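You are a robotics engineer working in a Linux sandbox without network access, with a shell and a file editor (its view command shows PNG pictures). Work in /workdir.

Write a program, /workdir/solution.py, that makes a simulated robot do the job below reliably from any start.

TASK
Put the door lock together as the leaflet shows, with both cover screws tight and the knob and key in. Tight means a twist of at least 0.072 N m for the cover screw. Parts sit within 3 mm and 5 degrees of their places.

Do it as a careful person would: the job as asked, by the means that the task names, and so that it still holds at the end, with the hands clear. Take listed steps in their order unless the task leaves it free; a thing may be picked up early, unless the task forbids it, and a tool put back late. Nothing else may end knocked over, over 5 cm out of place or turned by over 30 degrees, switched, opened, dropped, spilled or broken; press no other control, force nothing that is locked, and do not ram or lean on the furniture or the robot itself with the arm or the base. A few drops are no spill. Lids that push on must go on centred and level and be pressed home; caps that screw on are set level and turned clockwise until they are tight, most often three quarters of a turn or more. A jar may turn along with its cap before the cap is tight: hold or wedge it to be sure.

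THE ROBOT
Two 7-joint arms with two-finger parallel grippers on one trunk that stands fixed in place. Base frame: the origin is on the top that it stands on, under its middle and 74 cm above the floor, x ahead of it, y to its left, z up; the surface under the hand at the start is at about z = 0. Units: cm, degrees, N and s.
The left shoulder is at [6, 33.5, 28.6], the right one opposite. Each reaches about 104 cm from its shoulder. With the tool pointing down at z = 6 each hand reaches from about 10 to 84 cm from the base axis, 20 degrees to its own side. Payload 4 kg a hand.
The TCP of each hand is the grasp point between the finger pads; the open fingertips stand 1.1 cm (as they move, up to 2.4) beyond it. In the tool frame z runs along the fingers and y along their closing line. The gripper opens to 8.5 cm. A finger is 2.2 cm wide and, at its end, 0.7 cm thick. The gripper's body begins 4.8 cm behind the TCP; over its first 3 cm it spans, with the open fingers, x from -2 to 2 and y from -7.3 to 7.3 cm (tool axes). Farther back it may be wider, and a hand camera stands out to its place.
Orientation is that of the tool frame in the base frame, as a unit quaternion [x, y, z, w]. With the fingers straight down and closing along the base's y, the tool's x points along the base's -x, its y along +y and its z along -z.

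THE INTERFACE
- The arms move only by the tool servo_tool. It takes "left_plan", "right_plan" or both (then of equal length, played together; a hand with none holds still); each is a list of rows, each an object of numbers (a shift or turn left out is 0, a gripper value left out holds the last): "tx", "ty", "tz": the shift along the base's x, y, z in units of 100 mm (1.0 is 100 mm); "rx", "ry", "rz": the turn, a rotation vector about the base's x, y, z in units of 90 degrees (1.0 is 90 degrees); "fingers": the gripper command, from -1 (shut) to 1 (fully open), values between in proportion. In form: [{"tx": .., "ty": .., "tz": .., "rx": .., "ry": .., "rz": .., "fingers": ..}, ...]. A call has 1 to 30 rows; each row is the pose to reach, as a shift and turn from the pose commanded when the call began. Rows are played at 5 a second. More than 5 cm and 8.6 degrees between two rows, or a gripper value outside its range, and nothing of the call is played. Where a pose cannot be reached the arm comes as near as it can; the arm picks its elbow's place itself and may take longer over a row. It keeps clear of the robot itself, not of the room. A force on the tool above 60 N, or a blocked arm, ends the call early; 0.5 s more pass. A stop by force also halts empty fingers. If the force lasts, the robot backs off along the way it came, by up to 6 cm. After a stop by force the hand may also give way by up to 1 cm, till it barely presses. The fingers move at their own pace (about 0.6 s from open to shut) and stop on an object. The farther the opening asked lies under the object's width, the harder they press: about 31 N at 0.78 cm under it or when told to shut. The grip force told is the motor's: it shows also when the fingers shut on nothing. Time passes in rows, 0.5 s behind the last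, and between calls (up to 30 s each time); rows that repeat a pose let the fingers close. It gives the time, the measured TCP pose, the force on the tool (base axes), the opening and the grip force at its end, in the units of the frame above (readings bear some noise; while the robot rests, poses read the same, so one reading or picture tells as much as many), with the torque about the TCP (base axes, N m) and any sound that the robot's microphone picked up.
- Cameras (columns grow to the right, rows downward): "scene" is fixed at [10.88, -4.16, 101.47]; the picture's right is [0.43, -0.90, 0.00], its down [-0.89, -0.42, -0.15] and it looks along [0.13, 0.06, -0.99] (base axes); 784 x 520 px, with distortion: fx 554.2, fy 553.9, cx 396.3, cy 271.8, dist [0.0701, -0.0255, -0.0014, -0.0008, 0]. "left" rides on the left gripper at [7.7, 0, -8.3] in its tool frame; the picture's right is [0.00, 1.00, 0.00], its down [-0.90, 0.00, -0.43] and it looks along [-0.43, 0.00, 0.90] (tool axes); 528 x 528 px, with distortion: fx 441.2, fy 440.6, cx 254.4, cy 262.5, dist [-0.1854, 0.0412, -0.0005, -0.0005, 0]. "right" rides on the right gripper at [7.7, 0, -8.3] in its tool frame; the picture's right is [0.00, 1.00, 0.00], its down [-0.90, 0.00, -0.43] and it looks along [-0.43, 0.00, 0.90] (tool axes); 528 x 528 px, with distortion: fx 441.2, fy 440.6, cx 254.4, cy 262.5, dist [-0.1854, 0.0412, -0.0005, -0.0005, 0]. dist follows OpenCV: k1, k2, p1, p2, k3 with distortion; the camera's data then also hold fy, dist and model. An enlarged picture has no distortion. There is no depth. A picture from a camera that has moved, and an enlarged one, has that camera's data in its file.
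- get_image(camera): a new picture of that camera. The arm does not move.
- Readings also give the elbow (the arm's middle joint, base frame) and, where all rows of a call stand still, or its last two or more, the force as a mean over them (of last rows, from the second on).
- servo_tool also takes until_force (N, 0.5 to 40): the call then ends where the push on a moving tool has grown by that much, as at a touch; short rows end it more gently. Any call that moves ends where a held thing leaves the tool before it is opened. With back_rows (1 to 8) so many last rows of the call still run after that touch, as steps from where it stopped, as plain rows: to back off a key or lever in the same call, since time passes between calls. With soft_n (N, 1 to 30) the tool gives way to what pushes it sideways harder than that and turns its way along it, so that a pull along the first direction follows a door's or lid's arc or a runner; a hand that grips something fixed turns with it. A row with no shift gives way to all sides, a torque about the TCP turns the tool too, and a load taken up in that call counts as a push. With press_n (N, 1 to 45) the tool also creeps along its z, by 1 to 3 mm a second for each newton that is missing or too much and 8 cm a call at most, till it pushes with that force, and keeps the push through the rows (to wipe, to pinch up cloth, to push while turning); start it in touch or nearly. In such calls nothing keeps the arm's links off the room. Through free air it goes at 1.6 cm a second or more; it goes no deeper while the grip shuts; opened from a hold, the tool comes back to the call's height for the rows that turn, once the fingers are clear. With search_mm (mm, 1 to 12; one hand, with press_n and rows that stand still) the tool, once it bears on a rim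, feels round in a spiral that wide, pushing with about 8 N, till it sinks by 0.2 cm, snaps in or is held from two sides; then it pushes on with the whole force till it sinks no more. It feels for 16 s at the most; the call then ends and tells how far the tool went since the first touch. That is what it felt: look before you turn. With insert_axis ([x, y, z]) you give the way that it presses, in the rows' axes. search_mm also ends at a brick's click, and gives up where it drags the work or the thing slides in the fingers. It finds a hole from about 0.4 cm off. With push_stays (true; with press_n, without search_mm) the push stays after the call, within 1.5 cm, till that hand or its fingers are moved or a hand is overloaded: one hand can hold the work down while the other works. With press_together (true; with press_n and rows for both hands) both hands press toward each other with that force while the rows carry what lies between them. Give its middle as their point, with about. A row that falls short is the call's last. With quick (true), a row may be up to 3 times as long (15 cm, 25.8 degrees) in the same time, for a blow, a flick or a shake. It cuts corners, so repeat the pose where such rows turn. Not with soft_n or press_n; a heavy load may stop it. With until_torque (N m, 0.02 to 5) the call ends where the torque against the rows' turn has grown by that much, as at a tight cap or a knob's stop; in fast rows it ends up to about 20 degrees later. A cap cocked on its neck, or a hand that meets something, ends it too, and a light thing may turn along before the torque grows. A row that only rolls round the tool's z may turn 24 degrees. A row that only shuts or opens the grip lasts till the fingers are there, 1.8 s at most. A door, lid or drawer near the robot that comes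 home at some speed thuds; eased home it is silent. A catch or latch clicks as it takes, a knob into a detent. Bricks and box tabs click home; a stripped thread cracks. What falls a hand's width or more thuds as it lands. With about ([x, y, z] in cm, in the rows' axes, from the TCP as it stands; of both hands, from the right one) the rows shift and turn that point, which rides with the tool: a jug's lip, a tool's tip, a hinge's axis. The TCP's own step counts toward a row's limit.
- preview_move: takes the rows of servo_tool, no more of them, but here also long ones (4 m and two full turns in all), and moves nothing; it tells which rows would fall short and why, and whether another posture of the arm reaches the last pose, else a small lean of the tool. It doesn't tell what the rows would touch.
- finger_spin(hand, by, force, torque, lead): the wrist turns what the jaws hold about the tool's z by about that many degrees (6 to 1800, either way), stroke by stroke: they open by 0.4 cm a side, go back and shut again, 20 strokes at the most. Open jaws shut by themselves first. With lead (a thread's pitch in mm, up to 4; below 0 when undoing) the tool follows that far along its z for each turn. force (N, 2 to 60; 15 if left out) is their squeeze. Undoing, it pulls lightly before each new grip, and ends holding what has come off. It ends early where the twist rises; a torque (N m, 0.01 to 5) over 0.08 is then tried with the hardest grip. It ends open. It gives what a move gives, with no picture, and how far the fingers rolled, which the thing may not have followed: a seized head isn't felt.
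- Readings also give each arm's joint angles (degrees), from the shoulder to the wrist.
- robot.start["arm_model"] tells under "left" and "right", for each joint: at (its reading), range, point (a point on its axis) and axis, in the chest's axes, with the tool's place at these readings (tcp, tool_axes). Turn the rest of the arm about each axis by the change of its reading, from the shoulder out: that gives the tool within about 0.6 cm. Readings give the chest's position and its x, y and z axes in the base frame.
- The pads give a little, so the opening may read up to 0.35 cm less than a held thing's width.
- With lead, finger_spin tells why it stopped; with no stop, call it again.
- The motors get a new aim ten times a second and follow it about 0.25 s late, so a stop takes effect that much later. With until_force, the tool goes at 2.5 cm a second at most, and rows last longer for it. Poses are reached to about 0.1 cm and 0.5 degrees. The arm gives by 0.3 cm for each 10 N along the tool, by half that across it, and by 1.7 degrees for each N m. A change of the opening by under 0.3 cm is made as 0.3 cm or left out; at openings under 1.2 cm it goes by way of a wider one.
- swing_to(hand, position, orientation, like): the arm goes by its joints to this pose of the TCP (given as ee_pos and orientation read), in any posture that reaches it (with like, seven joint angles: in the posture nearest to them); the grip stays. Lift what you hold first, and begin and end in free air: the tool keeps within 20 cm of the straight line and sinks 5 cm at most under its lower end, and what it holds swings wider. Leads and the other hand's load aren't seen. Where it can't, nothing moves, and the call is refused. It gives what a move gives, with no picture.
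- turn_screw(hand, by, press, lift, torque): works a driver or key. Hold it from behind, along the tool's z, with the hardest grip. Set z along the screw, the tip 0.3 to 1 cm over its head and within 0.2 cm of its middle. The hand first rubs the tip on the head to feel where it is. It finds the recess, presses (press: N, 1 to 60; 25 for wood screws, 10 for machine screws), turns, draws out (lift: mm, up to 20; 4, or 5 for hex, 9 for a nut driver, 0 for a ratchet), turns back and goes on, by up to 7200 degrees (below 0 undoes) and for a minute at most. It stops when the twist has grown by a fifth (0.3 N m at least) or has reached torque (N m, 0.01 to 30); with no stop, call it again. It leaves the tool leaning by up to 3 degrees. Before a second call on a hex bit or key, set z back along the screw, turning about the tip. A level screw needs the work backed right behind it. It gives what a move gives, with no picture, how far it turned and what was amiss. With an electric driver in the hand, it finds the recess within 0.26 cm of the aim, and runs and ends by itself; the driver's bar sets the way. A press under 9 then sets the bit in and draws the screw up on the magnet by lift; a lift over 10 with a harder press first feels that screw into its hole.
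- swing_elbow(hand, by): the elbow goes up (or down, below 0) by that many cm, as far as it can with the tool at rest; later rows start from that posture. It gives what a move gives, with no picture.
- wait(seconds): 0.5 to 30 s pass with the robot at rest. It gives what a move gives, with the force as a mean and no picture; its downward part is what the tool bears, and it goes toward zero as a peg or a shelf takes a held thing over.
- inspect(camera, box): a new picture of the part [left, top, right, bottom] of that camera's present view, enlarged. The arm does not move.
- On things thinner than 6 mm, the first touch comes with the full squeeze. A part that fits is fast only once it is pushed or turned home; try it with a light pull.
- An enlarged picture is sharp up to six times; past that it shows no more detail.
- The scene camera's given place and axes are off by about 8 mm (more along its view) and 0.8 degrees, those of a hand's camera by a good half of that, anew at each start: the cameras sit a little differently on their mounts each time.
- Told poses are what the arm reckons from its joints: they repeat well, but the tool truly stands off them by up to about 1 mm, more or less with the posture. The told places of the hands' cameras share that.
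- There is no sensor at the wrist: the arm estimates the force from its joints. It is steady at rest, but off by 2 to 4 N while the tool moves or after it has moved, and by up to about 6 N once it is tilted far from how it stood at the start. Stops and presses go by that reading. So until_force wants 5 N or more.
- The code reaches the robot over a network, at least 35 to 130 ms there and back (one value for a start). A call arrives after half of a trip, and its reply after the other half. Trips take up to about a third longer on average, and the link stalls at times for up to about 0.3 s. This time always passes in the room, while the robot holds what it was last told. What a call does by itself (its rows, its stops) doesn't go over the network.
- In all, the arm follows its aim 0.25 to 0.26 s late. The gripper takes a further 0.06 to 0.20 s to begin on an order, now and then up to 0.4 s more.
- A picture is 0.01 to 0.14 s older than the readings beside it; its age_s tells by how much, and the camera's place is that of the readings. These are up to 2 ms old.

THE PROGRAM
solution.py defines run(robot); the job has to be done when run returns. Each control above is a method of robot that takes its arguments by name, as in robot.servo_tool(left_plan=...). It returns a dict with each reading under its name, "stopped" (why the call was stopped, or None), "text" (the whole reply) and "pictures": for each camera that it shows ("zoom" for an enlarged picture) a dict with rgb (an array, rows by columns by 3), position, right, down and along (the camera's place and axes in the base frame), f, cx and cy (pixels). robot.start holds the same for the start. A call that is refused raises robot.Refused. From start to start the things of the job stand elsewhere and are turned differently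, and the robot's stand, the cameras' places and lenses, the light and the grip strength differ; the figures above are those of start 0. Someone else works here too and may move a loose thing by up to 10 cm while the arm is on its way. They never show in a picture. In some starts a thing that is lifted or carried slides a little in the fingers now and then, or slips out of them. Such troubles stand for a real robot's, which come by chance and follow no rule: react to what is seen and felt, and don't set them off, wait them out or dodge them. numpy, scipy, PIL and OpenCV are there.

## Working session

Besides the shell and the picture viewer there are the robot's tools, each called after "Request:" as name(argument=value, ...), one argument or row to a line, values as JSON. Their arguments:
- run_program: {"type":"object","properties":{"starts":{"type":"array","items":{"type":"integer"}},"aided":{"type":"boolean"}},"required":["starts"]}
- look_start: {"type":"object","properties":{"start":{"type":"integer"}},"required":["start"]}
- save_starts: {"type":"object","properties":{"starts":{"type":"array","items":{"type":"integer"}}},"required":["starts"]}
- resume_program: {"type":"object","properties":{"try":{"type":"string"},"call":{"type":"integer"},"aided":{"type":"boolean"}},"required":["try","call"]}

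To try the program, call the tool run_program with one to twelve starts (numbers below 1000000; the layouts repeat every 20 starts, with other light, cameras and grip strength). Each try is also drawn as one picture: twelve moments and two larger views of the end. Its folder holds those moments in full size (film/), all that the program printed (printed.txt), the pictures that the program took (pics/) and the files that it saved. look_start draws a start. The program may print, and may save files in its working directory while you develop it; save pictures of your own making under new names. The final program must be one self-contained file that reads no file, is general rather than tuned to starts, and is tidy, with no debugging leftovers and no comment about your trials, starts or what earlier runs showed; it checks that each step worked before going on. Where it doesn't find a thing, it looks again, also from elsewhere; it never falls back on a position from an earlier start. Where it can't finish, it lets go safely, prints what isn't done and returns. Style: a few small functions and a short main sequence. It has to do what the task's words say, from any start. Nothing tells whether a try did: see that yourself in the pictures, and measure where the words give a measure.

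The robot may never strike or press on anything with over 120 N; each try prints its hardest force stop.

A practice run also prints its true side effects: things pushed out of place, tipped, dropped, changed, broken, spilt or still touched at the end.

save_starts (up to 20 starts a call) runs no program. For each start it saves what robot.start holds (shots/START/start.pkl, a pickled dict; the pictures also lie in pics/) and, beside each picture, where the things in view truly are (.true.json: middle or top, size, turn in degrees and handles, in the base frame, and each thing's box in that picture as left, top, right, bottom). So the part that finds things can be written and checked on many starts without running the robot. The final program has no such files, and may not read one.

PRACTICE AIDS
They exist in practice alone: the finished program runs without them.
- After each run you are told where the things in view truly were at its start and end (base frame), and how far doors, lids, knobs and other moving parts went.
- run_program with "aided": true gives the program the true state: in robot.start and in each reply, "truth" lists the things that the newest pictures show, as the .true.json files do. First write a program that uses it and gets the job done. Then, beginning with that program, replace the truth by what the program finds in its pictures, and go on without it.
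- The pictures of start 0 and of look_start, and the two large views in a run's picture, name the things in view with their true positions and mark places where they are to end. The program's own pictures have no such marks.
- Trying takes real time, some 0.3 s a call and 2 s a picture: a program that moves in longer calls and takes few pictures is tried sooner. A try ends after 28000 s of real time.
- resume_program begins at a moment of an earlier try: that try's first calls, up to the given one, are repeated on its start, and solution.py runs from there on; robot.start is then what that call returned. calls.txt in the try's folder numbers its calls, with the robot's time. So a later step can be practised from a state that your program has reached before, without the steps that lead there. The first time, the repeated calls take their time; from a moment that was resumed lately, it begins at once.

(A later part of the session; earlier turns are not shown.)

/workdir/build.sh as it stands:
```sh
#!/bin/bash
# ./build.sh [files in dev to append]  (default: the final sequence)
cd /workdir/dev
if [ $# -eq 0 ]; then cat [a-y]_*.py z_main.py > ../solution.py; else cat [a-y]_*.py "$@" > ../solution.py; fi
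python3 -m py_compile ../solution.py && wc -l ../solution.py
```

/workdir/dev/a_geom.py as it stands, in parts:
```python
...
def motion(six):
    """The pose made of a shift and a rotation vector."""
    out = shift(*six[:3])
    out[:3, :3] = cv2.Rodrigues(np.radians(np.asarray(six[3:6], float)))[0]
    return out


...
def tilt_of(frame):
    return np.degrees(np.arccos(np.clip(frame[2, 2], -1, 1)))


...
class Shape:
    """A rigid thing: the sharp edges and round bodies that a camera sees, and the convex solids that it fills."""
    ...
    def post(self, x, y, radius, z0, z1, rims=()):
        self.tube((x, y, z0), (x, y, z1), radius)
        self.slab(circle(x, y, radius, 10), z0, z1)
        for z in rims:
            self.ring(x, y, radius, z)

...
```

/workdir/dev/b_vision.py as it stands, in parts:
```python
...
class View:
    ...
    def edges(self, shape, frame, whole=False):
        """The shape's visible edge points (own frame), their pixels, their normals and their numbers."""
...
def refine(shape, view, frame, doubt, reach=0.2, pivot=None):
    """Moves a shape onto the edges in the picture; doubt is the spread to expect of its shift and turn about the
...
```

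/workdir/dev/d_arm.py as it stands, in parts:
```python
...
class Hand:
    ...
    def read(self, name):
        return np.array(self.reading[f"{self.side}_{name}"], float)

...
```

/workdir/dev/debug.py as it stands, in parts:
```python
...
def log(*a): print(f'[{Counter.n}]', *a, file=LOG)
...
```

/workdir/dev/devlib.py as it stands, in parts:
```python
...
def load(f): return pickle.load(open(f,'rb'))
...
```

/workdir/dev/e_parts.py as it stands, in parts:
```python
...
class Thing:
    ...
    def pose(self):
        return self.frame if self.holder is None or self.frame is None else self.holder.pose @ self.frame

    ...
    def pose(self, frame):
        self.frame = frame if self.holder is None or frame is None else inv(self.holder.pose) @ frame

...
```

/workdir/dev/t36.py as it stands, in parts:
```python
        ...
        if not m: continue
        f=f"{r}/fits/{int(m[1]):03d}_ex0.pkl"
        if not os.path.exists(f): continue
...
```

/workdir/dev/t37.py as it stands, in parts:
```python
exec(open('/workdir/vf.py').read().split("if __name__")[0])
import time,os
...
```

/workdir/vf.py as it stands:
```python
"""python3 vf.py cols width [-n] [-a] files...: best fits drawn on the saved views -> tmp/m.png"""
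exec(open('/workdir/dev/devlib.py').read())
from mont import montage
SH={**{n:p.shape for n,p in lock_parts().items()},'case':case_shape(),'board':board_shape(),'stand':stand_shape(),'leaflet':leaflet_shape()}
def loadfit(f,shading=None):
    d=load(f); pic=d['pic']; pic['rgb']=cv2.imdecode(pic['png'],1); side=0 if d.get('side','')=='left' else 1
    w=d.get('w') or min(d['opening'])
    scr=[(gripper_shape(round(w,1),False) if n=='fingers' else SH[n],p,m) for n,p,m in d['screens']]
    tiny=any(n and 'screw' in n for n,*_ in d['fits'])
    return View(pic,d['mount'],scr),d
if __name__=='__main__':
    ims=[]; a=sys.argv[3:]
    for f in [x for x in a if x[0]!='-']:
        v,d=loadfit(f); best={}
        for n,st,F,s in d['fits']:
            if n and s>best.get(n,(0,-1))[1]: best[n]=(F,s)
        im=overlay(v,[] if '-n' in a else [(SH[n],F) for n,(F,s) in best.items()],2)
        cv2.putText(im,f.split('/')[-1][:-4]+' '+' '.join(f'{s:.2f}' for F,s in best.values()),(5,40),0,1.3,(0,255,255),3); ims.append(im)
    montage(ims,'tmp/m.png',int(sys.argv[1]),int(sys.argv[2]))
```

```bash
cd /workdir && ls shots/6/pics; python3 - <<'E'
import json,glob
for s in range(20):
    for f in sorted(glob.glob(f'shots/{s}/pics/*scene*.true.json')):
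        d=json.load(open(f))
        L=d if isinstance(d,list) else d.get('things',d)
        for t in L:
            if 'bolt' in t.get('name',''): print(s,{k:v for k,v in t.items() if k!='box'})
E
```

```text
000_left.json
000_left.png
000_left.true.json
000_right.json
000_right.png
000_right.true.json
000_scene.json
000_scene.png
000_scene.true.json
0 {'name': 'dead bolt', 'centre': [18.0, 10.4, 1.5], 'size': [10.2, 2.6, 1.7], 'yaw': 49.0, 'tilt': 7, 'foot_top_z': [0.0, 3.0]}
1 {'name': 'dead bolt', 'centre': [10.8, 6.6, 1.3], 'size': [10.2, 2.6, 1.7], 'yaw': -140.0, 'tilt': 25, 'foot_top_z': [-0.1, 2.7]}
2 {'name': 'dead bolt', 'centre': [25.6, 14.7, 1.9], 'size': [10.2, 2.6, 1.7], 'yaw': -130.0, 'tilt': 0, 'foot_top_z': [1.0, 2.7]}
3 {'name': 'dead bolt', 'centre': [16.0, -9.1, 0.9], 'size': [10.2, 2.6, 1.7], 'yaw': -104.0, 'tilt': 0, 'foot_top_z': [0.0, 1.7]}
4 {'name': 'dead bolt', 'centre': [13.7, -3.7, 1.6], 'size': [10.2, 2.6, 1.7], 'yaw': 35.0, 'tilt': 9, 'foot_top_z': [0.0, 3.3]}
5 {'name': 'dead bolt', 'centre': [14.1, -8.7, 0.9], 'size': [10.2, 2.6, 1.7], 'yaw': -175.0, 'tilt': 0, 'foot_top_z': [0.0, 1.7]}
6 {'name': 'dead bolt', 'centre': [21.5, 12.3, 1.9], 'size': [10.2, 2.6, 1.7], 'yaw': 177.0, 'tilt': 0, 'foot_top_z': [1.0, 2.7]}
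7 {'name': 'dead bolt', 'centre': [20.2, 3.9, 1.9], 'size': [10.2, 2.6, 1.7], 'yaw': 101.0, 'tilt': 0, 'foot_top_z': [1.0, 2.7]}
8 {'name': 'dead bolt', 'centre': [10.4, 0.8, 0.9], 'size': [10.2, 2.6, 1.7], 'yaw': 125.0, 'tilt': 0, 'foot_top_z': [0.0, 1.7]}
9 {'name': 'dead bolt', 'centre': [24.9, 27.6, 1.9], 'size': [10.2, 2.6, 1.7], 'yaw': 152.0, 'tilt': 0, 'foot_top_z': [1.0, 2.7]}
10 {'name': 'dead bolt', 'centre': [23.2, -0.5, 1.9], 'size': [10.2, 2.6, 1.7], 'yaw': 91.0, 'tilt': 0, 'foot_top_z': [1.0, 2.7]}
11 {'name': 'dead bolt', 'centre': [22.6, 19.3, 1.9], 'size': [10.2, 2.6, 1.7], 'yaw': -160.0, 'tilt': 0, 'foot_top_z': [1.0, 2.7]}
12 {'name': 'dead bolt', 'centre': [20.5, 9.0, 1.9], 'size': [10.2, 2.6, 1.7], 'yaw': 161.0, 'tilt': 0, 'foot_top_z': [1.0, 2.7]}
13 {'name': 'dead bolt', 'centre': [14.1, 11.6, 1.3], 'size': [10.2, 2.6, 1.7], 'yaw': -92.0, 'tilt': 25, 'foot_top_z': [-0.1, 2.7]}
14 {'name': 'dead bolt', 'centre': [19.0, 1.3, 1.6], 'size': [10.2, 2.6, 1.7], 'yaw': 66.0, 'tilt': 9, 'foot_top_z': [0.0, 3.2]}
15 {'name': 'dead bolt', 'centre': [23.7, 14.0, 1.9], 'size': [10.2, 2.6, 1.7], 'yaw': 13.0, 'tilt': 0, 'foot_top_z': [1.0, 2.7]}
16 {'name': 'dead bolt', 'centre': [18.6, 14.0, 1.9], 'size': [10.2, 2.6, 1.7], 'yaw': 101.0, 'tilt': 0, 'foot_top_z': [1.0, 2.7]}
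17 {'name': 'dead bolt', 'centre': [25.9, 11.2, 1.9], 'size': [10.2, 2.6, 1.7], 'yaw': 132.0, 'tilt': 0, 'foot_top_z': [1.0, 2.7]}
18 {'name': 'dead bolt', 'centre': [21.7, 15.7, 1.9], 'size': [10.2, 2.6, 1.7], 'yaw': 88.0, 'tilt': 0, 'foot_top_z': [1.0, 2.7]}
19 {'name': 'dead bolt', 'centre': [10.9, 8.4, 0.9], 'size': [10.2, 2.6, 1.7], 'yaw': -103.0, 'tilt': 0, 'foot_top_z': [0.0, 1.7]}
```

```bash
cd /workdir && python3 vf.py 3 420 runs/038_start6/fits/043_ex0.pkl runs/038_start6/fits/069_ex0.pkl runs/038_start6/fits/085_ex0.pkl
```

```text
(no output)
```

View /workdir/tmp/m.png

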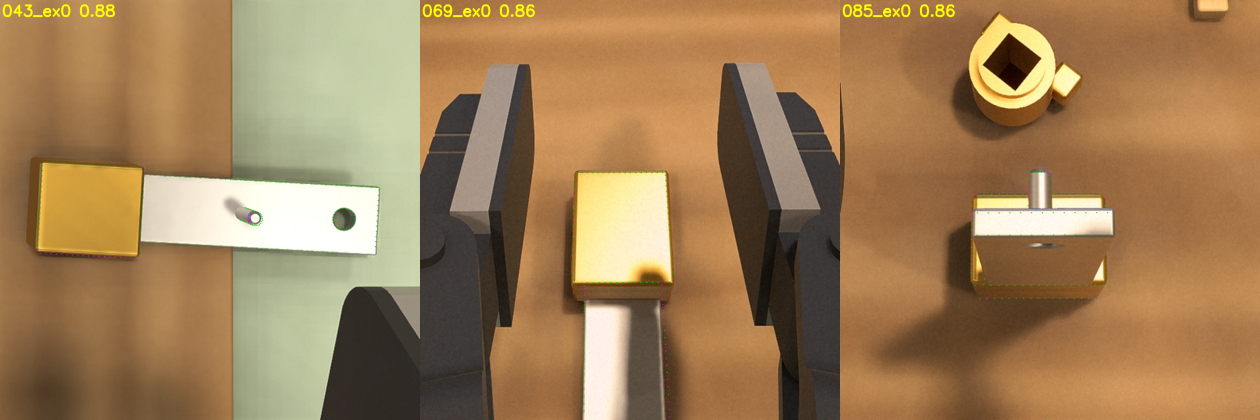

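```bash
cd /workdir && grep -n "LETTING" runs/038_start7/log.txt runs/038_start8/log.txt | cut -c1-150; awk '/LETTING FALL lever 2/{f=1} f' runs/038_start7/log.txt | grep -v " reg " | cut -c1-170 | head -60
```

```text
runs/038_start7/log.txt:68:[164] LETTING FALL lever 2 -2.40 -0.03 4.55 | -0.3 0.0 0.0
runs/038_start8/log.txt:22:[78] LETTING FALL dead bolt -2.45 -0.02 4.31 | 0.1 -0.3 -0.0
runs/038_start8/log.txt:49:[124] LETTING FALL lever 2 -2.45 -0.06 4.51 | -0.1 0.3 -0.3
[164] LETTING FALL lever 2 -2.40 -0.03 4.55 | -0.3 0.0 0.0
[165] DROPPED lever 2 -2.40 -0.03 4.54 | -0.3 0.0 0.0 w 3.36 None
[173] examine lever 2 r 0.72 (3: 0.75) 0.75 -2.34 0.02 0.83 | 0.0 -0.0 -0.5 0.75
[179] examine lever 2 r 0.80 (3: 0.80) 0.80 -2.35 0.02 0.90 | -0.0 0.0 -0.5 0.80
[185] examine lever 2 r 0.83 (3: 0.84) 0.84 -2.33 0.01 0.86 | -0.0 0.0 -0.6 0.84
[191] examine lever 2 r 0.15 (51: 1.00) 0.14 6.22 0.65 2.06 | -109.5 0.2 142.6 NO
[192] examine lever 2 r 0.12 (36: 1.00) 0.14 6.21 -2.81 2.06 | -0.2 -75.0 -0.2 NO
[193] examine lever 2 r 0.18 (33: 0.95) 0.14 6.23 2.84 2.06 | -109.5 0.2 142.6 NO
[194] examine lever 2 r 0.17 (33: 1.00) 0.09 6.22 -0.46 2.06 | -0.2 -75.0 -0.2 NO
[195] examine lever 2 r 0.83 (3: 0.95) 0.83 -4.12 1.11 0.90 | -0.6 -22.7 -0.2 0.95
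[199] examine lever 2 r 0.86 (3: 0.94) 0.86 -4.14 1.16 0.84 | -0.0 -0.0 -0.2 0.86
[199] PLAN lever 2 -4.14 1.16 0.84 | -0.0 -0.0 -0.2 -> NONE
[203] examine lever 2 r 0.30 (36: 0.77) 0.09 5.79 -0.35 3.63 | -4.1 -75.8 3.7 NO
[204] examine lever 2 r 0.20 (36: 0.77) 0.09 5.78 -1.87 3.63 | -4.1 -75.8 3.7 NO
[205] examine lever 2 r 0.25 (36: 0.77) 0.09 5.83 2.94 3.32 | -109.5 0.2 142.6 NO
[206] examine lever 2 r 0.20 (36: 0.78) 0.09 5.80 2.94 3.63 | -108.3 -5.3 138.9 NO
[207] examine lever 2 r 0.24 (36: 0.77) 0.09 5.80 0.82 3.63 | -108.3 -5.3 138.9 NO
[208] examine lever 2 r 0.28 (36: 0.77) 0.08 5.81 -0.36 3.32 | -0.2 -75.0 -0.2 NO
[209] examine lever 2 r 0.28 (36: 0.78) 0.08 5.80 -0.20 3.16 | 3.7 -75.9 -4.1 NO
[210] examine lever 2 r 0.15 (6: 0.77) 0.09 5.82 1.57 3.34 | -109.5 0.2 142.6 NO
[214] examine lever 2 r 0.69 (3: 0.90) 0.69 -4.08 1.12 0.93 | -0.1 -22.6 -0.3 0.90
[218] examine lever 2 r 0.85 (3: 0.95) 0.86 -4.13 1.16 0.83 | -0.0 -0.0 -0.2 0.86
[218] PLAN lever 2 -4.13 1.16 0.83 | -0.0 -0.0 -0.2 -> NONE
[222] examine lever 2 r 0.69 (3: 0.89) 0.67 -4.08 1.10 0.94 | -0.1 -22.6 -0.3 0.89
[226] examine lever 2 r 0.86 (3: 0.95) 0.85 -4.13 1.17 0.84 | 0.0 -0.0 -0.2 0.86
[226] PLAN lever 2 -4.13 1.17 0.84 | 0.0 -0.0 -0.2 -> NONE
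[235] examine lever 2 l 0.23 (6: 0.26) 0.26 -1.80 31.05 0.80 | -0.0 -0.0 0.0 NO
[236] examine lever 2 l 0.82 (3: 0.88) 0.86 -4.24 1.18 0.81 | -0.0 -0.0 -1.1 0.86
[240] examine lever 2 l 0.89 (3: 0.92) 0.88 -4.18 1.17 0.87 | -0.0 -0.0 -0.3 0.89
[240] PLAN lever 2 -4.18 1.17 0.87 | -0.0 -0.0 -0.3 -> NONE
[249] examine lever 2 r 0.87 (3: 0.95) 0.87 -4.24 1.16 0.80 | 0.0 -0.0 -1.3 0.87
[253] examine lever 2 r 0.89 (3: 0.93) 0.87 -4.13 1.17 0.85 | 0.0 -0.0 -0.3 0.89
[253] PLAN lever 2 -4.13 1.17 0.85 | 0.0 -0.0 -0.3 -> NONE
[257] examine lever 2 r 0.15 (36: 0.77) 0.11 5.68 -0.40 3.69 | -4.0 -75.8 3.7 NO
[258] examine lever 2 r 0.17 (36: 1.00) 0.07 6.18 0.64 2.39 | -108.3 -5.4 138.9 NO
[259] examine lever 2 r 0.24 (36: 1.00) 0.07 6.19 2.83 2.39 | -108.3 -5.4 138.9 NO
[260] examine lever 2 r 0.21 (6: 0.77) 0.11 5.68 -1.61 3.69 | -4.0 -75.8 3.7 NO
[261] examine lever 2 r 0.30 (36: 0.78) 0.08 5.71 -0.26 3.16 | 3.8 -75.9 -4.1 NO
[262] examine lever 2 r 0.16 (6: 1.00) 0.16 6.21 0.63 2.06 | -109.5 0.2 142.6 NO
[263] examine lever 2 r 0.19 (36: 1.00) 0.14 6.19 -2.67 2.06 | -0.1 -75.0 -0.2 NO
[264] examine lever 2 r 0.80 (3: 0.92) 0.80 -4.11 1.12 0.95 | -0.5 -22.7 -0.2 0.92
[268] examine lever 2 r 0.86 (3: 0.93) 0.85 -4.13 1.17 0.84 | 0.0 -0.0 -0.1 0.86
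[268] PLAN lever 2 -4.13 1.17 0.84 | 0.0 -0.0 -0.1 -> NONE
[272] examine lever 2 r 0.33 (66: 0.81) 0.43 -2.41 5.04 1.62 | 20.0 -0.1 -0.3 NO
[273] examine lever 2 r 0.64 (3: 0.89) 0.68 -4.08 1.13 0.96 | -0.3 -22.7 -0.3 0.89
[277] examine lever 2 r 0.81 (3: 0.93) 0.84 -4.12 1.17 0.83 | 0.0 -0.0 -0.2 0.84
[277] PLAN lever 2 -4.12 1.17 0.83 | 0.0 -0.0 -0.2 -> NONE
[286] examine lever 2 l 0.19 (6: 0.22) 0.21 -1.80 31.05 0.80 | 0.0 -0.0 -0.0 NO
[287] examine lever 2 l 0.85 (3: 0.99) 0.86 -4.12 1.15 0.84 | -1.0 -22.8 -0.3 0.99
[291] examine lever 2 l 0.84 (3: 0.98) 0.86 -4.11 1.18 0.88 | 0.5 -16.4 -0.2 0.98
[291] PLAN lever 2 -4.11 1.18 0.88 | 0.5 -16.4 -0.2 -> NONE
[300] examine lever 2 r 0.80 (3: 0.90) 0.80 -4.20 1.15 0.80 | 0.0 -0.0 -1.3 0.80
[301] examine lever 2 r 0.75 (3: 0.78) 0.78 -4.20 1.15 0.78 | 0.0 -0.0 -2.8 0.78
[302] examine lever 2 r 0.42 (18: 0.96) 0.83 -4.10 1.12 1.09 | -1.3 -22.2 -0.1 0.96
[306] examine lever 2 r 0.79 (3: 0.94) 0.86 -4.12 1.16 0.83 | 0.0 -0.0 -0.3 0.86
[306] PLAN lever 2 -4.12 1.16 0.83 | 0.0 -0.0 -0.3 -> NONE
[310] examine lever 2 r 0.15 (36: 0.77) 0.09 5.81 0.76 3.63 | -108.3 -5.4 138.8 NO
[311] examine lever 2 r 0.19 (36: 0.93) 0.09 5.81 -0.41 3.61 | -4.0 -75.9 3.7 NO
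[312] examine lever 2 r 0.21 (6: 0.91) 0.11 5.81 -1.62 3.61 | -4.0 -75.9 3.7 NO
[313] examine lever 2 r 0.23 (36: 0.77) 0.09 5.82 2.28 3.63 | -108.3 -5.4 138.8 NO
```

```bash
cd /workdir && awk '/LETTING FALL lever 2/{f=1} f' runs/038_start8/log.txt | grep -v " reg " | cut -c1-170 | head -70
```

```text
[124] LETTING FALL lever 2 -2.45 -0.06 4.51 | -0.1 0.3 -0.3
[125] DROPPED lever 2 -2.45 -0.06 4.50 | -0.1 0.3 -0.3 w 3.4 None
[133] examine lever 2 r 0.76 (3: 0.80) 0.77 -2.42 -0.05 0.86 | 0.0 -0.0 1.7 0.77
[139] examine lever 2 r 0.60 (18: 0.93) 0.73 -2.65 -0.02 0.33 | 2.9 15.2 1.0 0.93
[139] PLAN lever 2 -2.65 -0.02 0.33 | 2.9 15.2 1.0 -> NONE
[145] examine lever 2 r 0.21 (36: 1.00) 0.18 6.23 -0.43 2.06 | 0.1 -75.0 0.1 NO
[146] examine lever 2 r 0.11 (18: 0.95) 0.14 6.22 2.87 2.06 | 109.5 0.2 -142.7 NO
[147] examine lever 2 r 0.13 (18: 0.87) 0.14 6.23 0.67 2.06 | 109.5 0.2 -142.7 NO
[148] examine lever 2 r 0.18 (18: 0.87) 0.18 6.24 -2.63 2.06 | 0.1 -75.0 0.1 NO
[149] examine lever 2 r 0.38 (3: 0.96) 0.60 -1.00 1.44 1.10 | -2.1 40.4 11.8 0.96
[153] examine lever 2 r 0.37 (3: 0.97) 0.36 -1.01 1.42 1.13 | -1.9 40.5 11.9 0.97
[153] PLAN lever 2 -1.01 1.42 1.13 | -1.9 40.5 11.9 -> NONE
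[157] examine lever 2 r 0.64 (18: 0.94) 0.63 -1.03 1.42 1.12 | -2.2 40.2 11.8 0.94
[161] examine lever 2 r 0.39 (3: 0.96) 0.38 -1.01 1.42 1.14 | -1.9 40.5 11.9 0.96
[161] PLAN lever 2 -1.01 1.42 1.14 | -1.9 40.5 11.9 -> NONE
[170] examine lever 2 l 0.23 (36: 0.40) 0.29 -1.80 31.05 0.80 | 0.0 0.0 0.0 NO
[171] examine lever 2 l 0.20 (36: 0.73) 0.10 5.70 -1.95 3.69 | -3.9 -75.8 3.8 NO
[172] examine lever 2 l 0.09 (51: 0.77) 0.12 5.70 1.34 3.69 | -108.4 -5.5 139.0 NO
[173] examine lever 2 l 0.20 (3: 0.92) 0.46 -1.06 1.45 1.14 | -2.0 40.6 11.8 0.92
[178] examine lever 2 l 0.30 (3: 0.92) 0.30 -1.02 1.43 1.14 | -1.9 40.4 11.9 0.92
[178] PLAN lever 2 -1.02 1.43 1.14 | -1.9 40.4 11.9 -> NONE
[187] examine lever 2 r 0.19 (36: 0.77) 0.11 5.81 -0.73 3.61 | -3.7 -75.9 4.1 NO
[188] examine lever 2 r 0.25 (36: 0.78) 0.09 5.83 0.45 3.31 | 109.5 0.2 -142.7 NO
[189] examine lever 2 r 0.24 (36: 0.76) 0.12 5.80 0.44 3.63 | -108.5 -5.8 139.1 NO
[190] examine lever 2 r 0.26 (36: 0.77) 0.08 5.84 -2.85 3.31 | 0.1 -75.0 0.2 NO
[191] examine lever 2 r 0.20 (36: 0.77) 0.11 5.80 2.10 3.63 | -108.5 -5.8 139.1 NO
[192] examine lever 2 r 0.24 (36: 0.78) 0.06 5.83 -0.73 3.31 | 0.1 -75.0 0.2 NO
[193] examine lever 2 r 0.18 (36: 0.77) 0.06 5.82 1.96 3.31 | 109.5 0.2 -142.7 NO
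[194] examine lever 2 r 0.17 (36: 0.78) 0.12 5.81 -1.94 3.61 | -3.7 -75.9 4.1 NO
[198] examine lever 2 r 0.49 (18: 0.97) 0.44 -1.04 1.36 1.10 | -1.9 40.4 11.9 0.97
[202] examine lever 2 r 0.31 (3: 0.96) 0.35 -1.00 1.42 1.13 | -1.9 40.4 11.9 0.96
[202] PLAN lever 2 -1.00 1.42 1.13 | -1.9 40.4 11.9 -> NONE
[206] examine lever 2 r 0.50 (6: 0.76) 0.43 -0.95 1.39 1.20 | -3.6 30.2 12.9 0.76
[207] examine lever 2 r 0.51 (3: 0.98) 0.44 -1.01 1.39 1.18 | -1.9 40.4 11.9 0.98
[211] examine lever 2 r 0.36 (3: 0.95) 0.35 -1.00 1.42 1.14 | -1.9 40.4 11.9 0.95
[211] PLAN lever 2 -1.00 1.42 1.14 | -1.9 40.4 11.9 -> NONE
[215] examine lever 2 r 0.64 (51: 0.79) 0.59 -0.87 1.41 1.10 | 0.0 -0.0 12.6 0.64
[216] examine lever 2 r 0.64 (18: 0.97) 0.63 -1.04 1.39 1.13 | -2.2 40.1 11.8 0.97
[220] examine lever 2 r 0.36 (3: 0.97) 0.35 -1.01 1.42 1.13 | -1.9 40.4 12.0 0.97
[220] PLAN lever 2 -1.01 1.42 1.13 | -1.9 40.4 12.0 -> NONE
[229] examine lever 2 l 0.21 (36: 0.41) 0.25 -1.80 31.05 0.80 | 0.0 0.0 0.0 NO
[230] examine lever 2 l 0.31 (3: 0.92) 0.40 -1.11 1.46 1.10 | -2.0 40.5 11.8 0.92
[235] examine lever 2 l 0.32 (3: 0.91) 0.32 -1.03 1.43 1.14 | -2.0 40.4 11.9 0.91
[235] PLAN lever 2 -1.03 1.43 1.14 | -2.0 40.4 11.9 -> NONE
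[244] examine lever 2 r 0.25 (36: 0.74) 0.10 5.68 0.60 3.69 | -108.5 -5.8 139.1 NO
[245] examine lever 2 r 0.16 (6: 1.00) 0.06 6.17 -0.63 2.39 | -3.7 -75.9 4.1 NO
[246] examine lever 2 r 0.19 (36: 0.77) 0.10 5.69 -1.94 3.69 | -3.7 -75.9 4.1 NO
[247] examine lever 2 r 0.19 (36: 1.00) 0.05 6.16 2.19 2.39 | -108.5 -5.8 139.1 NO
[248] examine lever 2 r 0.32 (3: 0.84) 0.50 -1.07 1.42 1.10 | -2.1 42.3 12.0 0.84
[249] examine lever 2 r 0.25 (36: 0.77) 0.10 5.69 0.30 3.24 | 108.4 -5.3 -138.9 NO
[250] examine lever 2 r 0.20 (36: 1.00) 0.15 6.19 0.64 2.06 | 109.5 0.2 -142.7 NO
[251] examine lever 2 r 0.17 (36: 1.00) 0.18 6.19 -0.31 2.06 | 0.2 -75.0 0.2 NO
[255] examine lever 2 r 0.38 (3: 0.95) 0.36 -1.00 1.42 1.13 | -1.9 40.4 11.9 0.95
[255] PLAN lever 2 -1.00 1.42 1.13 | -1.9 40.4 11.9 -> NONE
[259] examine lever 2 r 0.51 (6: 0.76) 0.45 -0.96 1.41 1.15 | -3.7 29.3 12.7 0.76
[260] examine lever 2 r 0.50 (3: 0.97) 0.43 -1.02 1.40 1.16 | -1.8 40.4 11.9 0.97
[264] examine lever 2 r 0.33 (3: 0.95) 0.36 -1.00 1.43 1.13 | -1.9 40.4 12.0 0.95
[264] PLAN lever 2 -1.00 1.43 1.13 | -1.9 40.4 12.0 -> NONE
[264] unfinished lever2 Unfinished('the lever 2 could not be picked up')
```

```bash
cd /workdir && for d in runs/0[123]*; do if [ -f $d/log.txt ] && ! grep -q "LETTING" $d/log.txt; then grep -H "DROPPED" $d/log.txt | sed 's/runs\///; s/\/log.txt//' | cut -c1-120; fi; done; echo; ls -d runs/0[23]* | wc -l; cat sm.py
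```

```text
023_start6:[335] DROPPED screw 1 13.74 -17.02 1.92 | -27.7 78.1 32.1 w 0.0 None
024_start6:[429] DROPPED screw 1 -0.81 3.46 2.29 | 6.2 3.6 -85.3 w 0.0 None
030_start7:[77] DROPPED dead bolt -13.42 14.63 4.00 | -0.0 -0.2 -174.3 w 0.0 None
030_start7:[97] DROPPED dead bolt 1.63 2.64 4.36 | 0.3 0.1 52.0 w 0.0 None
033_start2:[117] DROPPED lever 1 -2.44 0.05 4.51 | 0.1 0.0 -0.1 w 0.0 thud
033_start7:[149] DROPPED lever 3 -3.38 19.14 3.46 | 0.3 0.1 0.3 w 0.0 None
033_start7:[167] DROPPED lever 3 -1.94 2.90 3.94 | 0.4 0.1 0.5 w 0.0 None
035_start11:[173] DROPPED lever 2 -2.41 -0.01 4.54 | -0.1 0.1 0.5 w 0.0 None
036_start11:[87] DROPPED dead bolt -2.35 -0.06 4.64 | -0.3 -0.3 0.1 w 0.0 None
036_start15:[90] DROPPED dead bolt -1.63 11.62 3.50 | 0.3 0.0 62.5 w 0.0 None
037_start13:[145] DROPPED lever 1 4.35 12.09 8.89 | 0.1 -0.0 0.1 w 0.0 thud
037_start13:[172] DROPPED lever 1 3.82 15.86 1.79 | -1.0 0.2 -0.4 w 0.0 None
037_start13:[202] DROPPED lever 1 5.37 15.69 1.82 | -1.9 0.3 5.4 w 0.0 None
037_start13:[305] DROPPED lever 3 -6.65 27.83 3.09 | 0.1 -0.1 0.1 w 0.0 None

62
"""python3 sm.py runs/NNN_*: one line a run: per step the calls, picks (failed), creeps stopped, low shares, drops"""
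import sys,re
for r in sys.argv[1:]:
    out=[]; n0=0; c=dict(p=0,f=0,s=0,l=0,D=0,N=0,F=0,T=0)
    for l in open(r+'/log.txt'):
        m=re.match(r'\[(\d+)\] +(.*)',l)
        if not m: continue
        n,t=int(m[1]),m[2]
        if t.startswith('pick True'): c['p']+=1
        if t.startswith('pick False'): c['f']+=1
        if t.startswith('creep') and 'False' in t: c['s']+=1
        if t.startswith('measure') and '(' in t and float(re.search(r': ([\d.]+)\)',t)[1])<.6: c['l']+=1
        if t.startswith('DROPPED'): c['D']+=1
        if t.startswith('examine') and t.endswith('NO'): c['N']+=1
        if t.startswith('STOP') and 'was asked' not in t and 'twist' not in t and 'left the tool' not in t: c['F']+=1
        if t.startswith('travel') and float(t.split('err ')[1].split()[0])>.5: c['T']+=1
        if t.startswith(('=====','unfinished')):
            w=t.split(); f=''.join(f'{k}{v}' for k,v in c.items() if v and (k,v)!=('p',1))
            out.append(('' if t[0]=='=' else 'FAIL ')+w[1][:3]+(w[1][-1] if w[1][-1].isdigit() else '')+(':'+f if f else '')); c=dict.fromkeys(c,0)
    print(r.split('/')[-1],n,' '.join(out))
```

```bash
cd /workdir && for r in 036_start15 036_start11 035_start11 033_start2 033_start7 030_start7; do echo "== $r"; awk '/DROPPED/{f=1} f' runs/$r/log.txt | grep -E "DROPPED|PLAN|unfinished|=====" | cut -c1-140 | head -5; done; ls dev | tr '\n' ' '
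```

```text
== 036_start15
[90] DROPPED dead bolt -1.63 11.62 3.50 | 0.3 0.0 62.5 w 0.0 None
[103] PLAN dead bolt -2.56 15.17 -0.06 | -0.0 0.0 76.8 -> [-2.4  0. ] left hold 0 [166.9 -10.    4.2   1.1]
[119] PLAN dead bolt -4.13 20.88 -0.09 | 0.0 -0.0 51.4 -> [-2.4  0. ] right hold 0 [141.4 -10.    4.2   1.2]
[147] ===== deadbolt t 255.0
[147] PLAN lever 1 4.40 31.05 0.80 | 0.0 0.0 -0.0 -> [-2.4  0. ] left hold 0 [89.9  0.   3.8  1.1]
== 036_start11
[87] DROPPED dead bolt -2.35 -0.06 4.64 | -0.3 -0.3 0.1 w 0.0 None
[95] PLAN dead bolt -1.65 1.17 0.71 | -0.5 -17.7 1.2 -> [-2.4  0. ] left hold 0 [ 91.4 -10.    4.2   1.1]
[127] ===== deadbolt t 222.7
[127] PLAN lever 1 4.40 31.05 0.80 | 0.0 -0.0 -0.0 -> [-2.4  0. ] left hold 0 [90.2  0.   3.8  1.1]
[277] unfinished lever1 Unfinished('the lever 1 does not go in')
== 035_start11
[173] DROPPED lever 2 -2.41 -0.01 4.54 | -0.1 0.1 0.5 w 0.0 None
[199] PLAN lever 2 4.31 30.88 -0.24 | 1.5 -6.1 10.1 -> [-7.2 12.8] right hold 2 [190.2   0.    6.7   3.7]
[219] PLAN lever 2 4.70 31.29 -0.36 | 0.7 12.0 -0.0 -> NONE
[239] PLAN lever 2 -2.00 30.73 -0.35 | 0.3 -3.6 0.3 -> NONE
[262] PLAN lever 2 -2.70 1.13 0.11 | -2.3 0.9 -3.7 -> NONE
== 033_start2
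[117] DROPPED lever 1 -2.44 0.05 4.51 | 0.1 0.0 -0.1 w 0.0 thud
[171] unfinished lever1 Unfinished('the lever 1 was not found')
== 033_start7
[149] DROPPED lever 3 -3.38 19.14 3.46 | 0.3 0.1 0.3 w 0.0 None
[157] PLAN lever 3 -3.32 22.58 0.14 | -0.0 -0.0 1.3 -> [-2.4  0. ] right hold 1 [271.7   0.    3.8   1.4]
[167] DROPPED lever 3 -1.94 2.90 3.94 | 0.4 0.1 0.5 w 0.0 None
[174] PLAN lever 3 0.64 7.26 0.01 | 0.0 -0.0 1.1 -> NONE
[178] PLAN lever 3 0.55 7.72 1.98 | -30.1 2.5 -0.6 -> [-2.4  0. ] left hold 0 [ 89.1 -30.    3.8   1.4]
== 030_start7
[77] DROPPED dead bolt -13.42 14.63 4.00 | -0.0 -0.2 -174.3 w 0.0 None
[86] PLAN dead bolt -14.35 13.76 -0.02 | -0.0 0.0 -165.7 -> [-2.4  0. ] right [-75.6 -10.    4.2]
[97] DROPPED dead bolt 1.63 2.64 4.36 | 0.3 0.1 52.0 w 0.0 None
[153] PLAN dead bolt 2.36 4.10 2.12 | 0.4 -0.8 66.1 -> [-2.4  0. ] left [156.2   0.    4.2]
[175] ===== deadbolt t 356.2
a_geom.py b_vision.py c_shapes.py cal1.py cal2.py d_arm.py debug.py devlib.py dimfit.py dims.py e_parts.py ed.py exp1.py exp10.py exp11.py exp12.py exp13.py exp14.py exp2.py exp3.py exp4.py exp5.py exp6.py exp7.py exp8.py exp9.py f_bench.py fb.py fit1.py fit2.py fit3.py fit4.py g_finding.py h_handling.py i_moves.py j_steps.py k1.py lib0.py ov1.py t1.py t10.py t11.py t12.py t13.py t14.py t15.py t16.py t17.py t18.py t19.py t2.py t20.py t21.py t22.py t23.py t24.py t25.py t26.py t27.py t28.py t29.py t3.py t30.py t31.py t32.py t33.py t34.py t35.py t36.py t37.py t38.py t39.py t4.py t40.py t41.py t42.py t5.py t6.py t7.py t8.py t9.py z_main.py 
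```

```bash
cd /workdir && cat dev/t24.py | head -40; cat dev/t42.py; cat vf.py | head -40; grep -l "dead bolt" runs/*/log.txt | xargs grep -hE "PLAN dead bolt" | awk '{ if (($9>40||$9<-40||$10>40||$10<-40)) print }' | cut -c1-120 | head
```

```text
exec(open('/workdir/dev/t10.py').read().split("if __name__")[0])
def restore(f):
    st=load(f); r=FakeRobot(0); r.start=st['start']; b=Bench(r); by={**{t.name:t for t in b.things},None:None}
    st['things'].setdefault('leaflet',st['things']['board'])
    for t in b.things: t.frame,t.holder=st['things'][t.name][0],by[st['things'][t.name][1]]
    return b
def show(b,n,tag=''):
    p=b.parts[n]; t=time.time(); m=next_move(b,p)
    print(tag,n,(inv(b.case.pose)@p.pose)[:2,3].round(1),m and (m.goal[:2,3].round(1),m.hand.side,[id(x) for x in p.holds].index(id(m.hold)),np.round([m.yaw,m.lean,m.opening,m.cost],1)),round(time.time()-t,1))
if __name__=='__main__':
    b=restore('runs/030_start2/state_cover.pkl'); show(b,'screw 1'); show(b,'screw 2')
    b=restore('runs/030_start5/state_screw1.pkl'); show(b,'screw 2')
    b=restore('runs/030_start7/state_follower.pkl'); show(b,'latch')
    b=restore('runs/030_start4/state_findingtheparts.pkl'); show(b,'dead bolt'); b.parts['dead bolt'].frame=pose((-16.58,6.75,-1.05),125); show(b,'dead bolt')
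    for n in list(b.parts)[1:]: show(b,n); b.parts[n].frame=b.parts[n].seat
"""chains of moves for the screws of all layouts"""
exec(open('/workdir/dev/t24.py').read().rsplit("if __name__",1)[0])
def lay(k):
    T=truths(k); b=Bench(FakeRobot(k)); key=[t for t in T if t['name']=='door key'][0]['centre']
    b.lay_out(shift(round(key[0]-13.7),round((key[1]-4)*2)/2,1)); n=1
    for t in T:
        nm={'dead bolt':'dead bolt','spring latch':'latch','latch follower':'follower','door knob':'knob','cover screw':'screw'}.get(t['name'])
        if not nm: continue
        if nm=='screw':
            if n>2 or n==2 and norm(b.parts['screw 1'].middle-t['centre'])<.5: continue
            nm=f'screw {n}'; n+=1
        p=b.parts[nm]; c=np.array(t['centre']); R=pose(yaw=t['yaw']+90)@p.rests[0]
        if p.tiny: R=pose(yaw=SY(t['yaw']))@p.rests[0]
        p.pose=shift(*(c-carry(R,p.shape.middle)))@R
        if nm!='dead bolt': p.pose=b.rested(p,p.pose)
    return b
def SY(y): return y+SOFF
SOFF=0
def chain(b,p):
    o=[]
    for i in range(4):
        m=next_move(b,p)
        if not m:
            k=b.parts['knob']
            if norm(k.middle-p.middle)<12 and not is_at(b,k,k.home): k.frame=k.home; o.append('KNOB'); continue
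            o.append('NONE'); break
        T=m.tool(p.pose)
        o.append(f"{m.hand.side[0]}{[id(x) for x in p.holds].index(id(m.hold))}/{m.lean:.0f} r{room_at(b,p,m.hold,T,m.opening):.2f} e{effort(m.hand,T):.1f}")
        p.frame=m.goal
        if norm((m.goal-p.seat)[:2,3])<.1: break
    p.frame=p.seat; return ' > '.join(o)
if __name__=='__main__':
    for s in (0,1,2,3,4,5,13,14):
        b=restore(f'runs/037_start{s}/state_findingtheparts.pkl')
        for n in('screw 1','screw 2'):
            p=b.parts[n]; t=min((t for t in truths(s) if t['name']=='cover screw'),key=lambda t:norm(p.middle-t['centre'])); print(s,round(heading(p.pose[:,2])),t['yaw'],t.get('tilt'),end=' | ')
"""python3 vf.py cols width [-n] [-a] files...: best fits drawn on the saved views -> tmp/m.png"""
exec(open('/workdir/dev/devlib.py').read())
from mont import montage
SH={**{n:p.shape for n,p in lock_parts().items()},'case':case_shape(),'board':board_shape(),'stand':stand_shape(),'leaflet':leaflet_shape()}
def loadfit(f,shading=None):
    d=load(f); pic=d['pic']; pic['rgb']=cv2.imdecode(pic['png'],1); side=0 if d.get('side','')=='left' else 1
    w=d.get('w') or min(d['opening'])
    scr=[(gripper_shape(round(w,1),False) if n=='fingers' else SH[n],p,m) for n,p,m in d['screens']]
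    tiny=any(n and 'screw' in n for n,*_ in d['fits'])
    return View(pic,d['mount'],scr),d
if __name__=='__main__':
    ims=[]; a=sys.argv[3:]
    for f in [x for x in a if x[0]!='-']:
        v,d=loadfit(f); best={}
        for n,st,F,s in d['fits']:
            if n and s>best.get(n,(0,-1))[1]: best[n]=(F,s)
        im=overlay(v,[] if '-n' in a else [(SH[n],F) for n,(F,s) in best.items()],2)
        cv2.putText(im,f.split('/')[-1][:-4]+' '+' '.join(f'{s:.2f}' for F,s in best.values()),(5,40),0,1.3,(0,255,255),3); ims.append(im)
    montage(ims,'tmp/m.png',int(sys.argv[1]),int(sys.argv[2]))
[50] PLAN dead bolt left [230.7   0.    4.2]
[59] PLAN dead bolt right [215.6 -10.    4.2]
[92] PLAN dead bolt right [269.9   0.    4.2]
[102] PLAN dead bolt right [269.7   0.    4.2]
[110] PLAN dead bolt right [269.6 -10.    4.2]
[118] PLAN dead bolt right [270.1 -10.    4.2]
[50] PLAN dead bolt right [230.5 -10.    4.2]
[93] PLAN dead bolt right [175.8   0.    4.2]
[102] PLAN dead bolt right [175.8   0.    4.2]
[112] PLAN dead bolt right [175.8   0.    4.2]
```

```bash
cd /workdir && cat > dev/t43.py <<'E'
"""pin evidence on all saved bolt examinations"""
import sys; sys.argv=['x']
exec(open('/workdir/vf.py').read().split("if __name__")[0])
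import glob,re
def pin_shape():
    s=Shape(0.05); s.post(0,3,.2,.3,1.5,rims=[1.5]); return s
P=pin_shape()
for r in sorted(glob.glob('runs/03[0-8]_*')):
    try: L=open(r+'/log.txt').read().split('\n')
    except: continue
    out=[]
    for l in L:
        m=re.match(r'\[(\d+)\] examine dead bolt .* (\S+) (\S+) (\S+) \| (\S+) (\S+) (\S+) ([\d.]+)$',l)
        if not m: continue
        try: v,d=loadfit(f'{r}/fits/{int(m[1]):03d}_ex0.pkl')
        except Exception as e: continue
        F=d['case']@motion([float(x) for x in m.groups()[1:7]])
        v.screens=[s for s in v.screens if s[0] is not SH['dead bolt']]
        flip=tilt_of(F)>100
        if flip: F=F@pose((0,0,1.68),pitch=180)
        n=len(v.edges(P,F)[0]); 
        out.append(f"{'F' if flip else ''}{m[8]}/{refine(P,v,F,(.1,.1,.02,1,1,.1),.15)[1]:.2f}" if n>12 else '-')
    print(r[5:],' '.join(out))
E
./build.sh >/dev/null; python3 dev/t43.py
```

```text
030_start0 0.87/0.87 0.85/0.72 0.91/0.84 0.78/0.64
030_start1 0.76/0.92 0.90/0.88 0.79/0.87 0.89/0.90
030_start2 0.72/0.80 0.77/0.79 0.90/0.76 0.88/0.86
030_start3 0.74/0.90 0.87/0.96 0.91/0.96 0.91/0.96
030_start4 0.77/0.74 0.93/0.84 0.90/0.96 0.93/0.96 0.99/0.96 0.98/0.96 0.97/0.96
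030_start5 0.83/0.71 0.87/0.76 0.85/0.92 0.97/0.96
030_start7 0.79/0.97 0.86/0.60 0.79/0.72 0.90/0.96 0.90/0.68 0.77/0.67 0.78/0.86 0.86/0.76 0.88/0.64 0.94/0.96
030_start8 0.87/0.83 0.89/0.77 0.83/0.54 0.91/0.93
031_start8 
032_start8 
033_start10 0.76/0.85 0.86/0.64 0.86/0.71 0.83/0.64 0.79/0.88
033_start2 0.86/0.88 0.92/0.88 0.88/0.67 0.90/0.93
033_start4 0.94/0.80 0.90/0.90 0.91/0.88 0.94/0.95
033_start5 0.73/0.70 0.82/0.76 0.85/0.92 0.87/0.96
033_start6 0.90/0.88 0.90/0.96 0.95/0.92 0.86/0.96
033_start7 0.80/0.96 0.87/0.56 0.83/0.61 0.79/0.84
033_start8 0.77/0.77 0.87/0.74 0.90/0.73 0.84/0.85
033_start9 0.78/0.85 0.82/0.70 0.85/0.64 0.85/0.92
034_start4 
035_start10 0.76/0.82 0.82/0.80 0.93/0.96 0.86/0.68 0.80/0.70 0.87/0.72 0.91/0.88
035_start11 0.83/0.31 0.85/0.89 0.89/0.90 0.81/0.95 0.89/0.87
035_start12 0.89/0.95 0.88/0.64 0.86/0.72 0.89/0.88
035_start4 0.93/0.75 0.89/0.88 0.96/0.97 0.92/0.86
035_start5 0.79/0.74 0.82/0.76 0.86/0.88 0.87/0.96
035_start6 0.89/0.95 0.90/0.88 0.91/0.88 0.87/0.96
035_start7 0.92/0.97 0.83/0.48 0.85/0.69 0.83/0.72
035_start8 0.84/0.83 0.87/0.81 0.83/0.57 0.91/0.91
036_start11 0.96/0.91 0.93/0.89 0.83/0.95 0.73/0.00 0.60/0.00 0.58/0.00 0.62/0.00
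036_start13 0.63/0.68 0.83/0.39 0.86/0.66 0.90/0.89
036_start14 0.83/0.77 0.90/0.80 0.94/0.74 0.87/0.72
036_start15 0.87/0.92 0.93/0.76 0.90/0.92 0.92/0.84 0.79/0.78 0.82/0.80 0.86/0.96 0.85/0.64 0.90/0.72 0.94/0.76 0.82/0.76
036_start2 0.86/0.80 0.80/0.88 0.89/0.71 0.86/0.84
036_start4 0.74/0.83 0.85/0.87 0.95/0.92 0.92/0.87
036_start5 0.82/0.80 0.89/0.76 0.83/0.88 0.86/0.96
036_start9 0.78/0.85 0.86/0.69 0.85/0.69 0.85/0.91
037_start0 0.79/0.60 0.85/0.80 0.84/0.84 0.80/0.73
037_start1 0.67/0.91 0.79/0.81 0.81/0.60 0.90/0.78 0.91/0.60 0.93/0.64 0.90/0.84
037_start13 0.67/0.69 - 0.82/0.32 0.84/0.57 0.86/0.84
037_start14 F0.64/0.39 0.77/0.79 0.88/0.80 0.90/0.73 0.85/0.72
037_start2 0.71/0.76 0.86/0.84 0.86/0.79 0.88/0.79 0.87/0.87
037_start3 0.91/0.82 0.90/0.74 0.85/0.78 0.91/0.89
037_start4 0.75/0.76 0.89/0.71 0.94/0.92 0.95/0.89
037_start5 0.89/0.74 0.85/0.76 0.88/0.88 0.87/0.96
038_start10 0.80/0.90 0.85/0.40 0.83/0.77 0.84/0.89
038_start16 0.77/0.88 0.79/0.68 0.81/0.69 F0.90/0.96 F0.84/0.57 F0.82/0.96 0.91/0.96 0.86/0.92 0.88/0.84 0.90/0.84 0.90/0.96
038_start17 0.93/0.88 0.85/0.60 0.89/0.76 0.84/0.95
038_start6 F0.84/0.93 - - 0.86/0.53 0.86/0.63
038_start7 0.93/0.95 0.87/0.76 0.80/0.64 F0.69/0.96 0.98/0.96 0.84/0.93 0.81/0.72 0.86/0.68 0.89/0.80
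038_start8 0.81/0.74 0.86/0.74 0.81/0.56 0.79/0.64
```

```bash
cd /workdir && for r in 038_start16 038_start7 036_start11; do echo == $r; grep -E "dead bolt|deadbolt" runs/$r/log.txt | cut -c1-135 | tail -17; done
```

```text
== 038_start16
[76] PLAN dead bolt -11.37 24.54 -0.60 | 0.7 -5.7 -167.0 -> [-2.4  0. ] right hold 0 [-77.2 -10.    4.2   1.4]
[80] examine dead bolt r 0.79 (72: 0.87) 0.25 -11.23 24.51 -0.03 | -0.0 -0.0 -168.7 0.79
[82] examine dead bolt r 0.80 (3: 0.81) 0.81 -11.25 24.44 -0.03 | -0.0 0.0 -168.6 0.81
[87] LETTING FALL dead bolt 2.41 14.66 3.14 | 0.0 0.0 102.9
[88] DROPPED dead bolt 2.41 14.69 3.15 | 0.0 0.0 103.0 w 3.84 None
[99] examine dead bolt l 0.80 (3: 0.97) 0.97 2.26 14.76 0.71 | 136.1 -111.1 -2.4 0.90
[102] examine dead bolt l 0.62 (72: 0.84) 0.30 2.30 14.67 0.50 | 135.4 -110.4 -6.7 0.84
[102] PLAN dead bolt 2.30 14.67 0.50 | 135.4 -110.4 -6.7 -> [-1.9 23. ] right hold 5 [191.7   0.    4.2   6.5]
[110] examine dead bolt r 0.67 (3: 0.94) 0.78 2.30 14.67 0.50 | 135.4 -110.4 -6.7 NO
[119] examine dead bolt l 0.82 (3: 0.99) 0.99 2.33 14.72 1.60 | -139.5 113.7 -0.0 0.82
[120] examine dead bolt l 0.91 (3: 0.93) 0.91 2.33 14.76 -0.08 | -0.0 -0.0 101.7 0.91
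[123] examine dead bolt l 0.85 (3: 0.89) 0.86 2.37 14.71 -0.05 | 0.0 0.0 101.3 0.86
[123] PLAN dead bolt 2.37 14.71 -0.05 | 0.0 0.0 101.3 -> [-2.4  0. ] left hold 0 [191.4   0.    4.2   1.1]
[128] examine dead bolt l 0.88 (3: 0.95) 0.88 2.28 14.65 -0.09 | -0.0 0.0 101.6 0.88
[130] examine dead bolt l 0.88 (3: 0.90) 0.90 2.30 14.65 -0.05 | -0.0 -0.0 101.7 0.90
[148] examine dead bolt l 0.90 (3: 0.97) 0.90 -2.35 0.06 0.29 | -0.0 -0.0 0.1 0.90
[148] ===== deadbolt t 298.2
== 038_start7
[42] examine dead bolt l 0.77 (3: 0.93) 0.75 -14.73 14.40 -0.21 | -0.6 1.4 -169.0 0.93
[71] PLAN dead bolt -14.73 14.40 -0.21 | -0.6 1.4 -169.0 -> [-2.4  0. ] right hold 0 [-78.9 -10.    4.2   1.3]
[75] examine dead bolt r 0.77 (3: 0.87) 0.87 -14.56 14.43 -0.12 | -0.0 -0.0 -168.9 0.87
[77] examine dead bolt r 0.80 (102: 0.84) 0.29 -14.57 14.40 -0.03 | -0.0 0.0 -168.9 0.80
[82] DROPPED dead bolt -7.19 14.47 4.11 | -0.5 -0.1 154.3 w 0.0 None
[93] examine dead bolt l 0.69 (3: 0.90) 0.87 -9.83 14.98 1.67 | -179.1 18.0 0.0 0.69
[94] examine dead bolt l 0.83 (3: 0.98) 0.83 -9.84 14.99 -0.27 | 0.1 -1.6 168.2 0.98
[98] examine dead bolt l 0.84 (3: 0.86) 0.84 -9.72 15.05 -0.13 | 0.0 0.0 168.9 0.84
[98] PLAN dead bolt -9.72 15.05 -0.13 | 0.0 0.0 168.9 -> [-2.4  0. ] left hold 0 [259.1 -10.    4.2   1.3]
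[103] examine dead bolt l 0.81 (3: 0.82) 0.81 -9.78 14.98 -0.11 | -0.0 -0.0 168.6 0.81
[105] examine dead bolt l 0.85 (3: 0.88) 0.86 -9.77 15.00 -0.09 | 0.0 -0.0 168.8 0.86
[124] examine dead bolt l 0.89 (3: 0.89) 0.89 -2.44 0.03 0.30 | -0.0 -0.0 -0.1 0.89
[124] ===== deadbolt t 225.4
== 036_start11
[39] examine dead bolt l 0.24 (66: 0.53) 0.42 13.99 25.82 0.00 | 0.0 0.0 115.5 NO
[40] examine dead bolt l 0.28 (66: 0.62) 0.36 18.73 0.36 0.20 | 12.0 -0.5 -4.5 NO
[59] examine dead bolt l 0.24 (33: 0.96) 0.86 -15.32 19.27 -0.36 | -0.2 0.6 -69.5 0.96
[76] PLAN dead bolt -15.32 19.27 -0.36 | -0.2 0.6 -69.5 -> [-2.4  0. ] right hold 0 [200.5   0.    4.2   1.3]
[80] examine dead bolt r 0.52 (3: 0.93) 0.77 -15.35 19.34 -0.05 | -0.6 0.2 -69.6 0.93
[82] examine dead bolt r 0.83 (3: 0.89) 0.78 -15.24 19.39 0.11 | -0.1 0.0 -69.4 0.83
[87] DROPPED dead bolt -2.35 -0.06 4.64 | -0.3 -0.3 0.1 w 0.0 None
[95] examine dead bolt r 0.49 (33: 0.73) 0.26 -1.65 1.17 0.71 | -0.5 -17.7 1.2 0.73
[95] PLAN dead bolt -1.65 1.17 0.71 | -0.5 -17.7 1.2 -> [-2.4  0. ] left hold 0 [ 91.4 -10.    4.2   1.1]
[103] examine dead bolt l 0.36 (66: 0.60) 0.35 -1.52 1.03 0.74 | 2.8 -18.2 2.9 0.60
[105] examine dead bolt l 0.21 (66: 0.58) 0.19 -1.53 1.03 0.60 | 3.1 -21.1 2.1 0.58
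[127] examine dead bolt l 0.62 (66: 0.63) 0.62 -2.39 -0.08 0.45 | 0.0 -0.0 -0.4 0.62
[127] ===== deadbolt t 222.7
```

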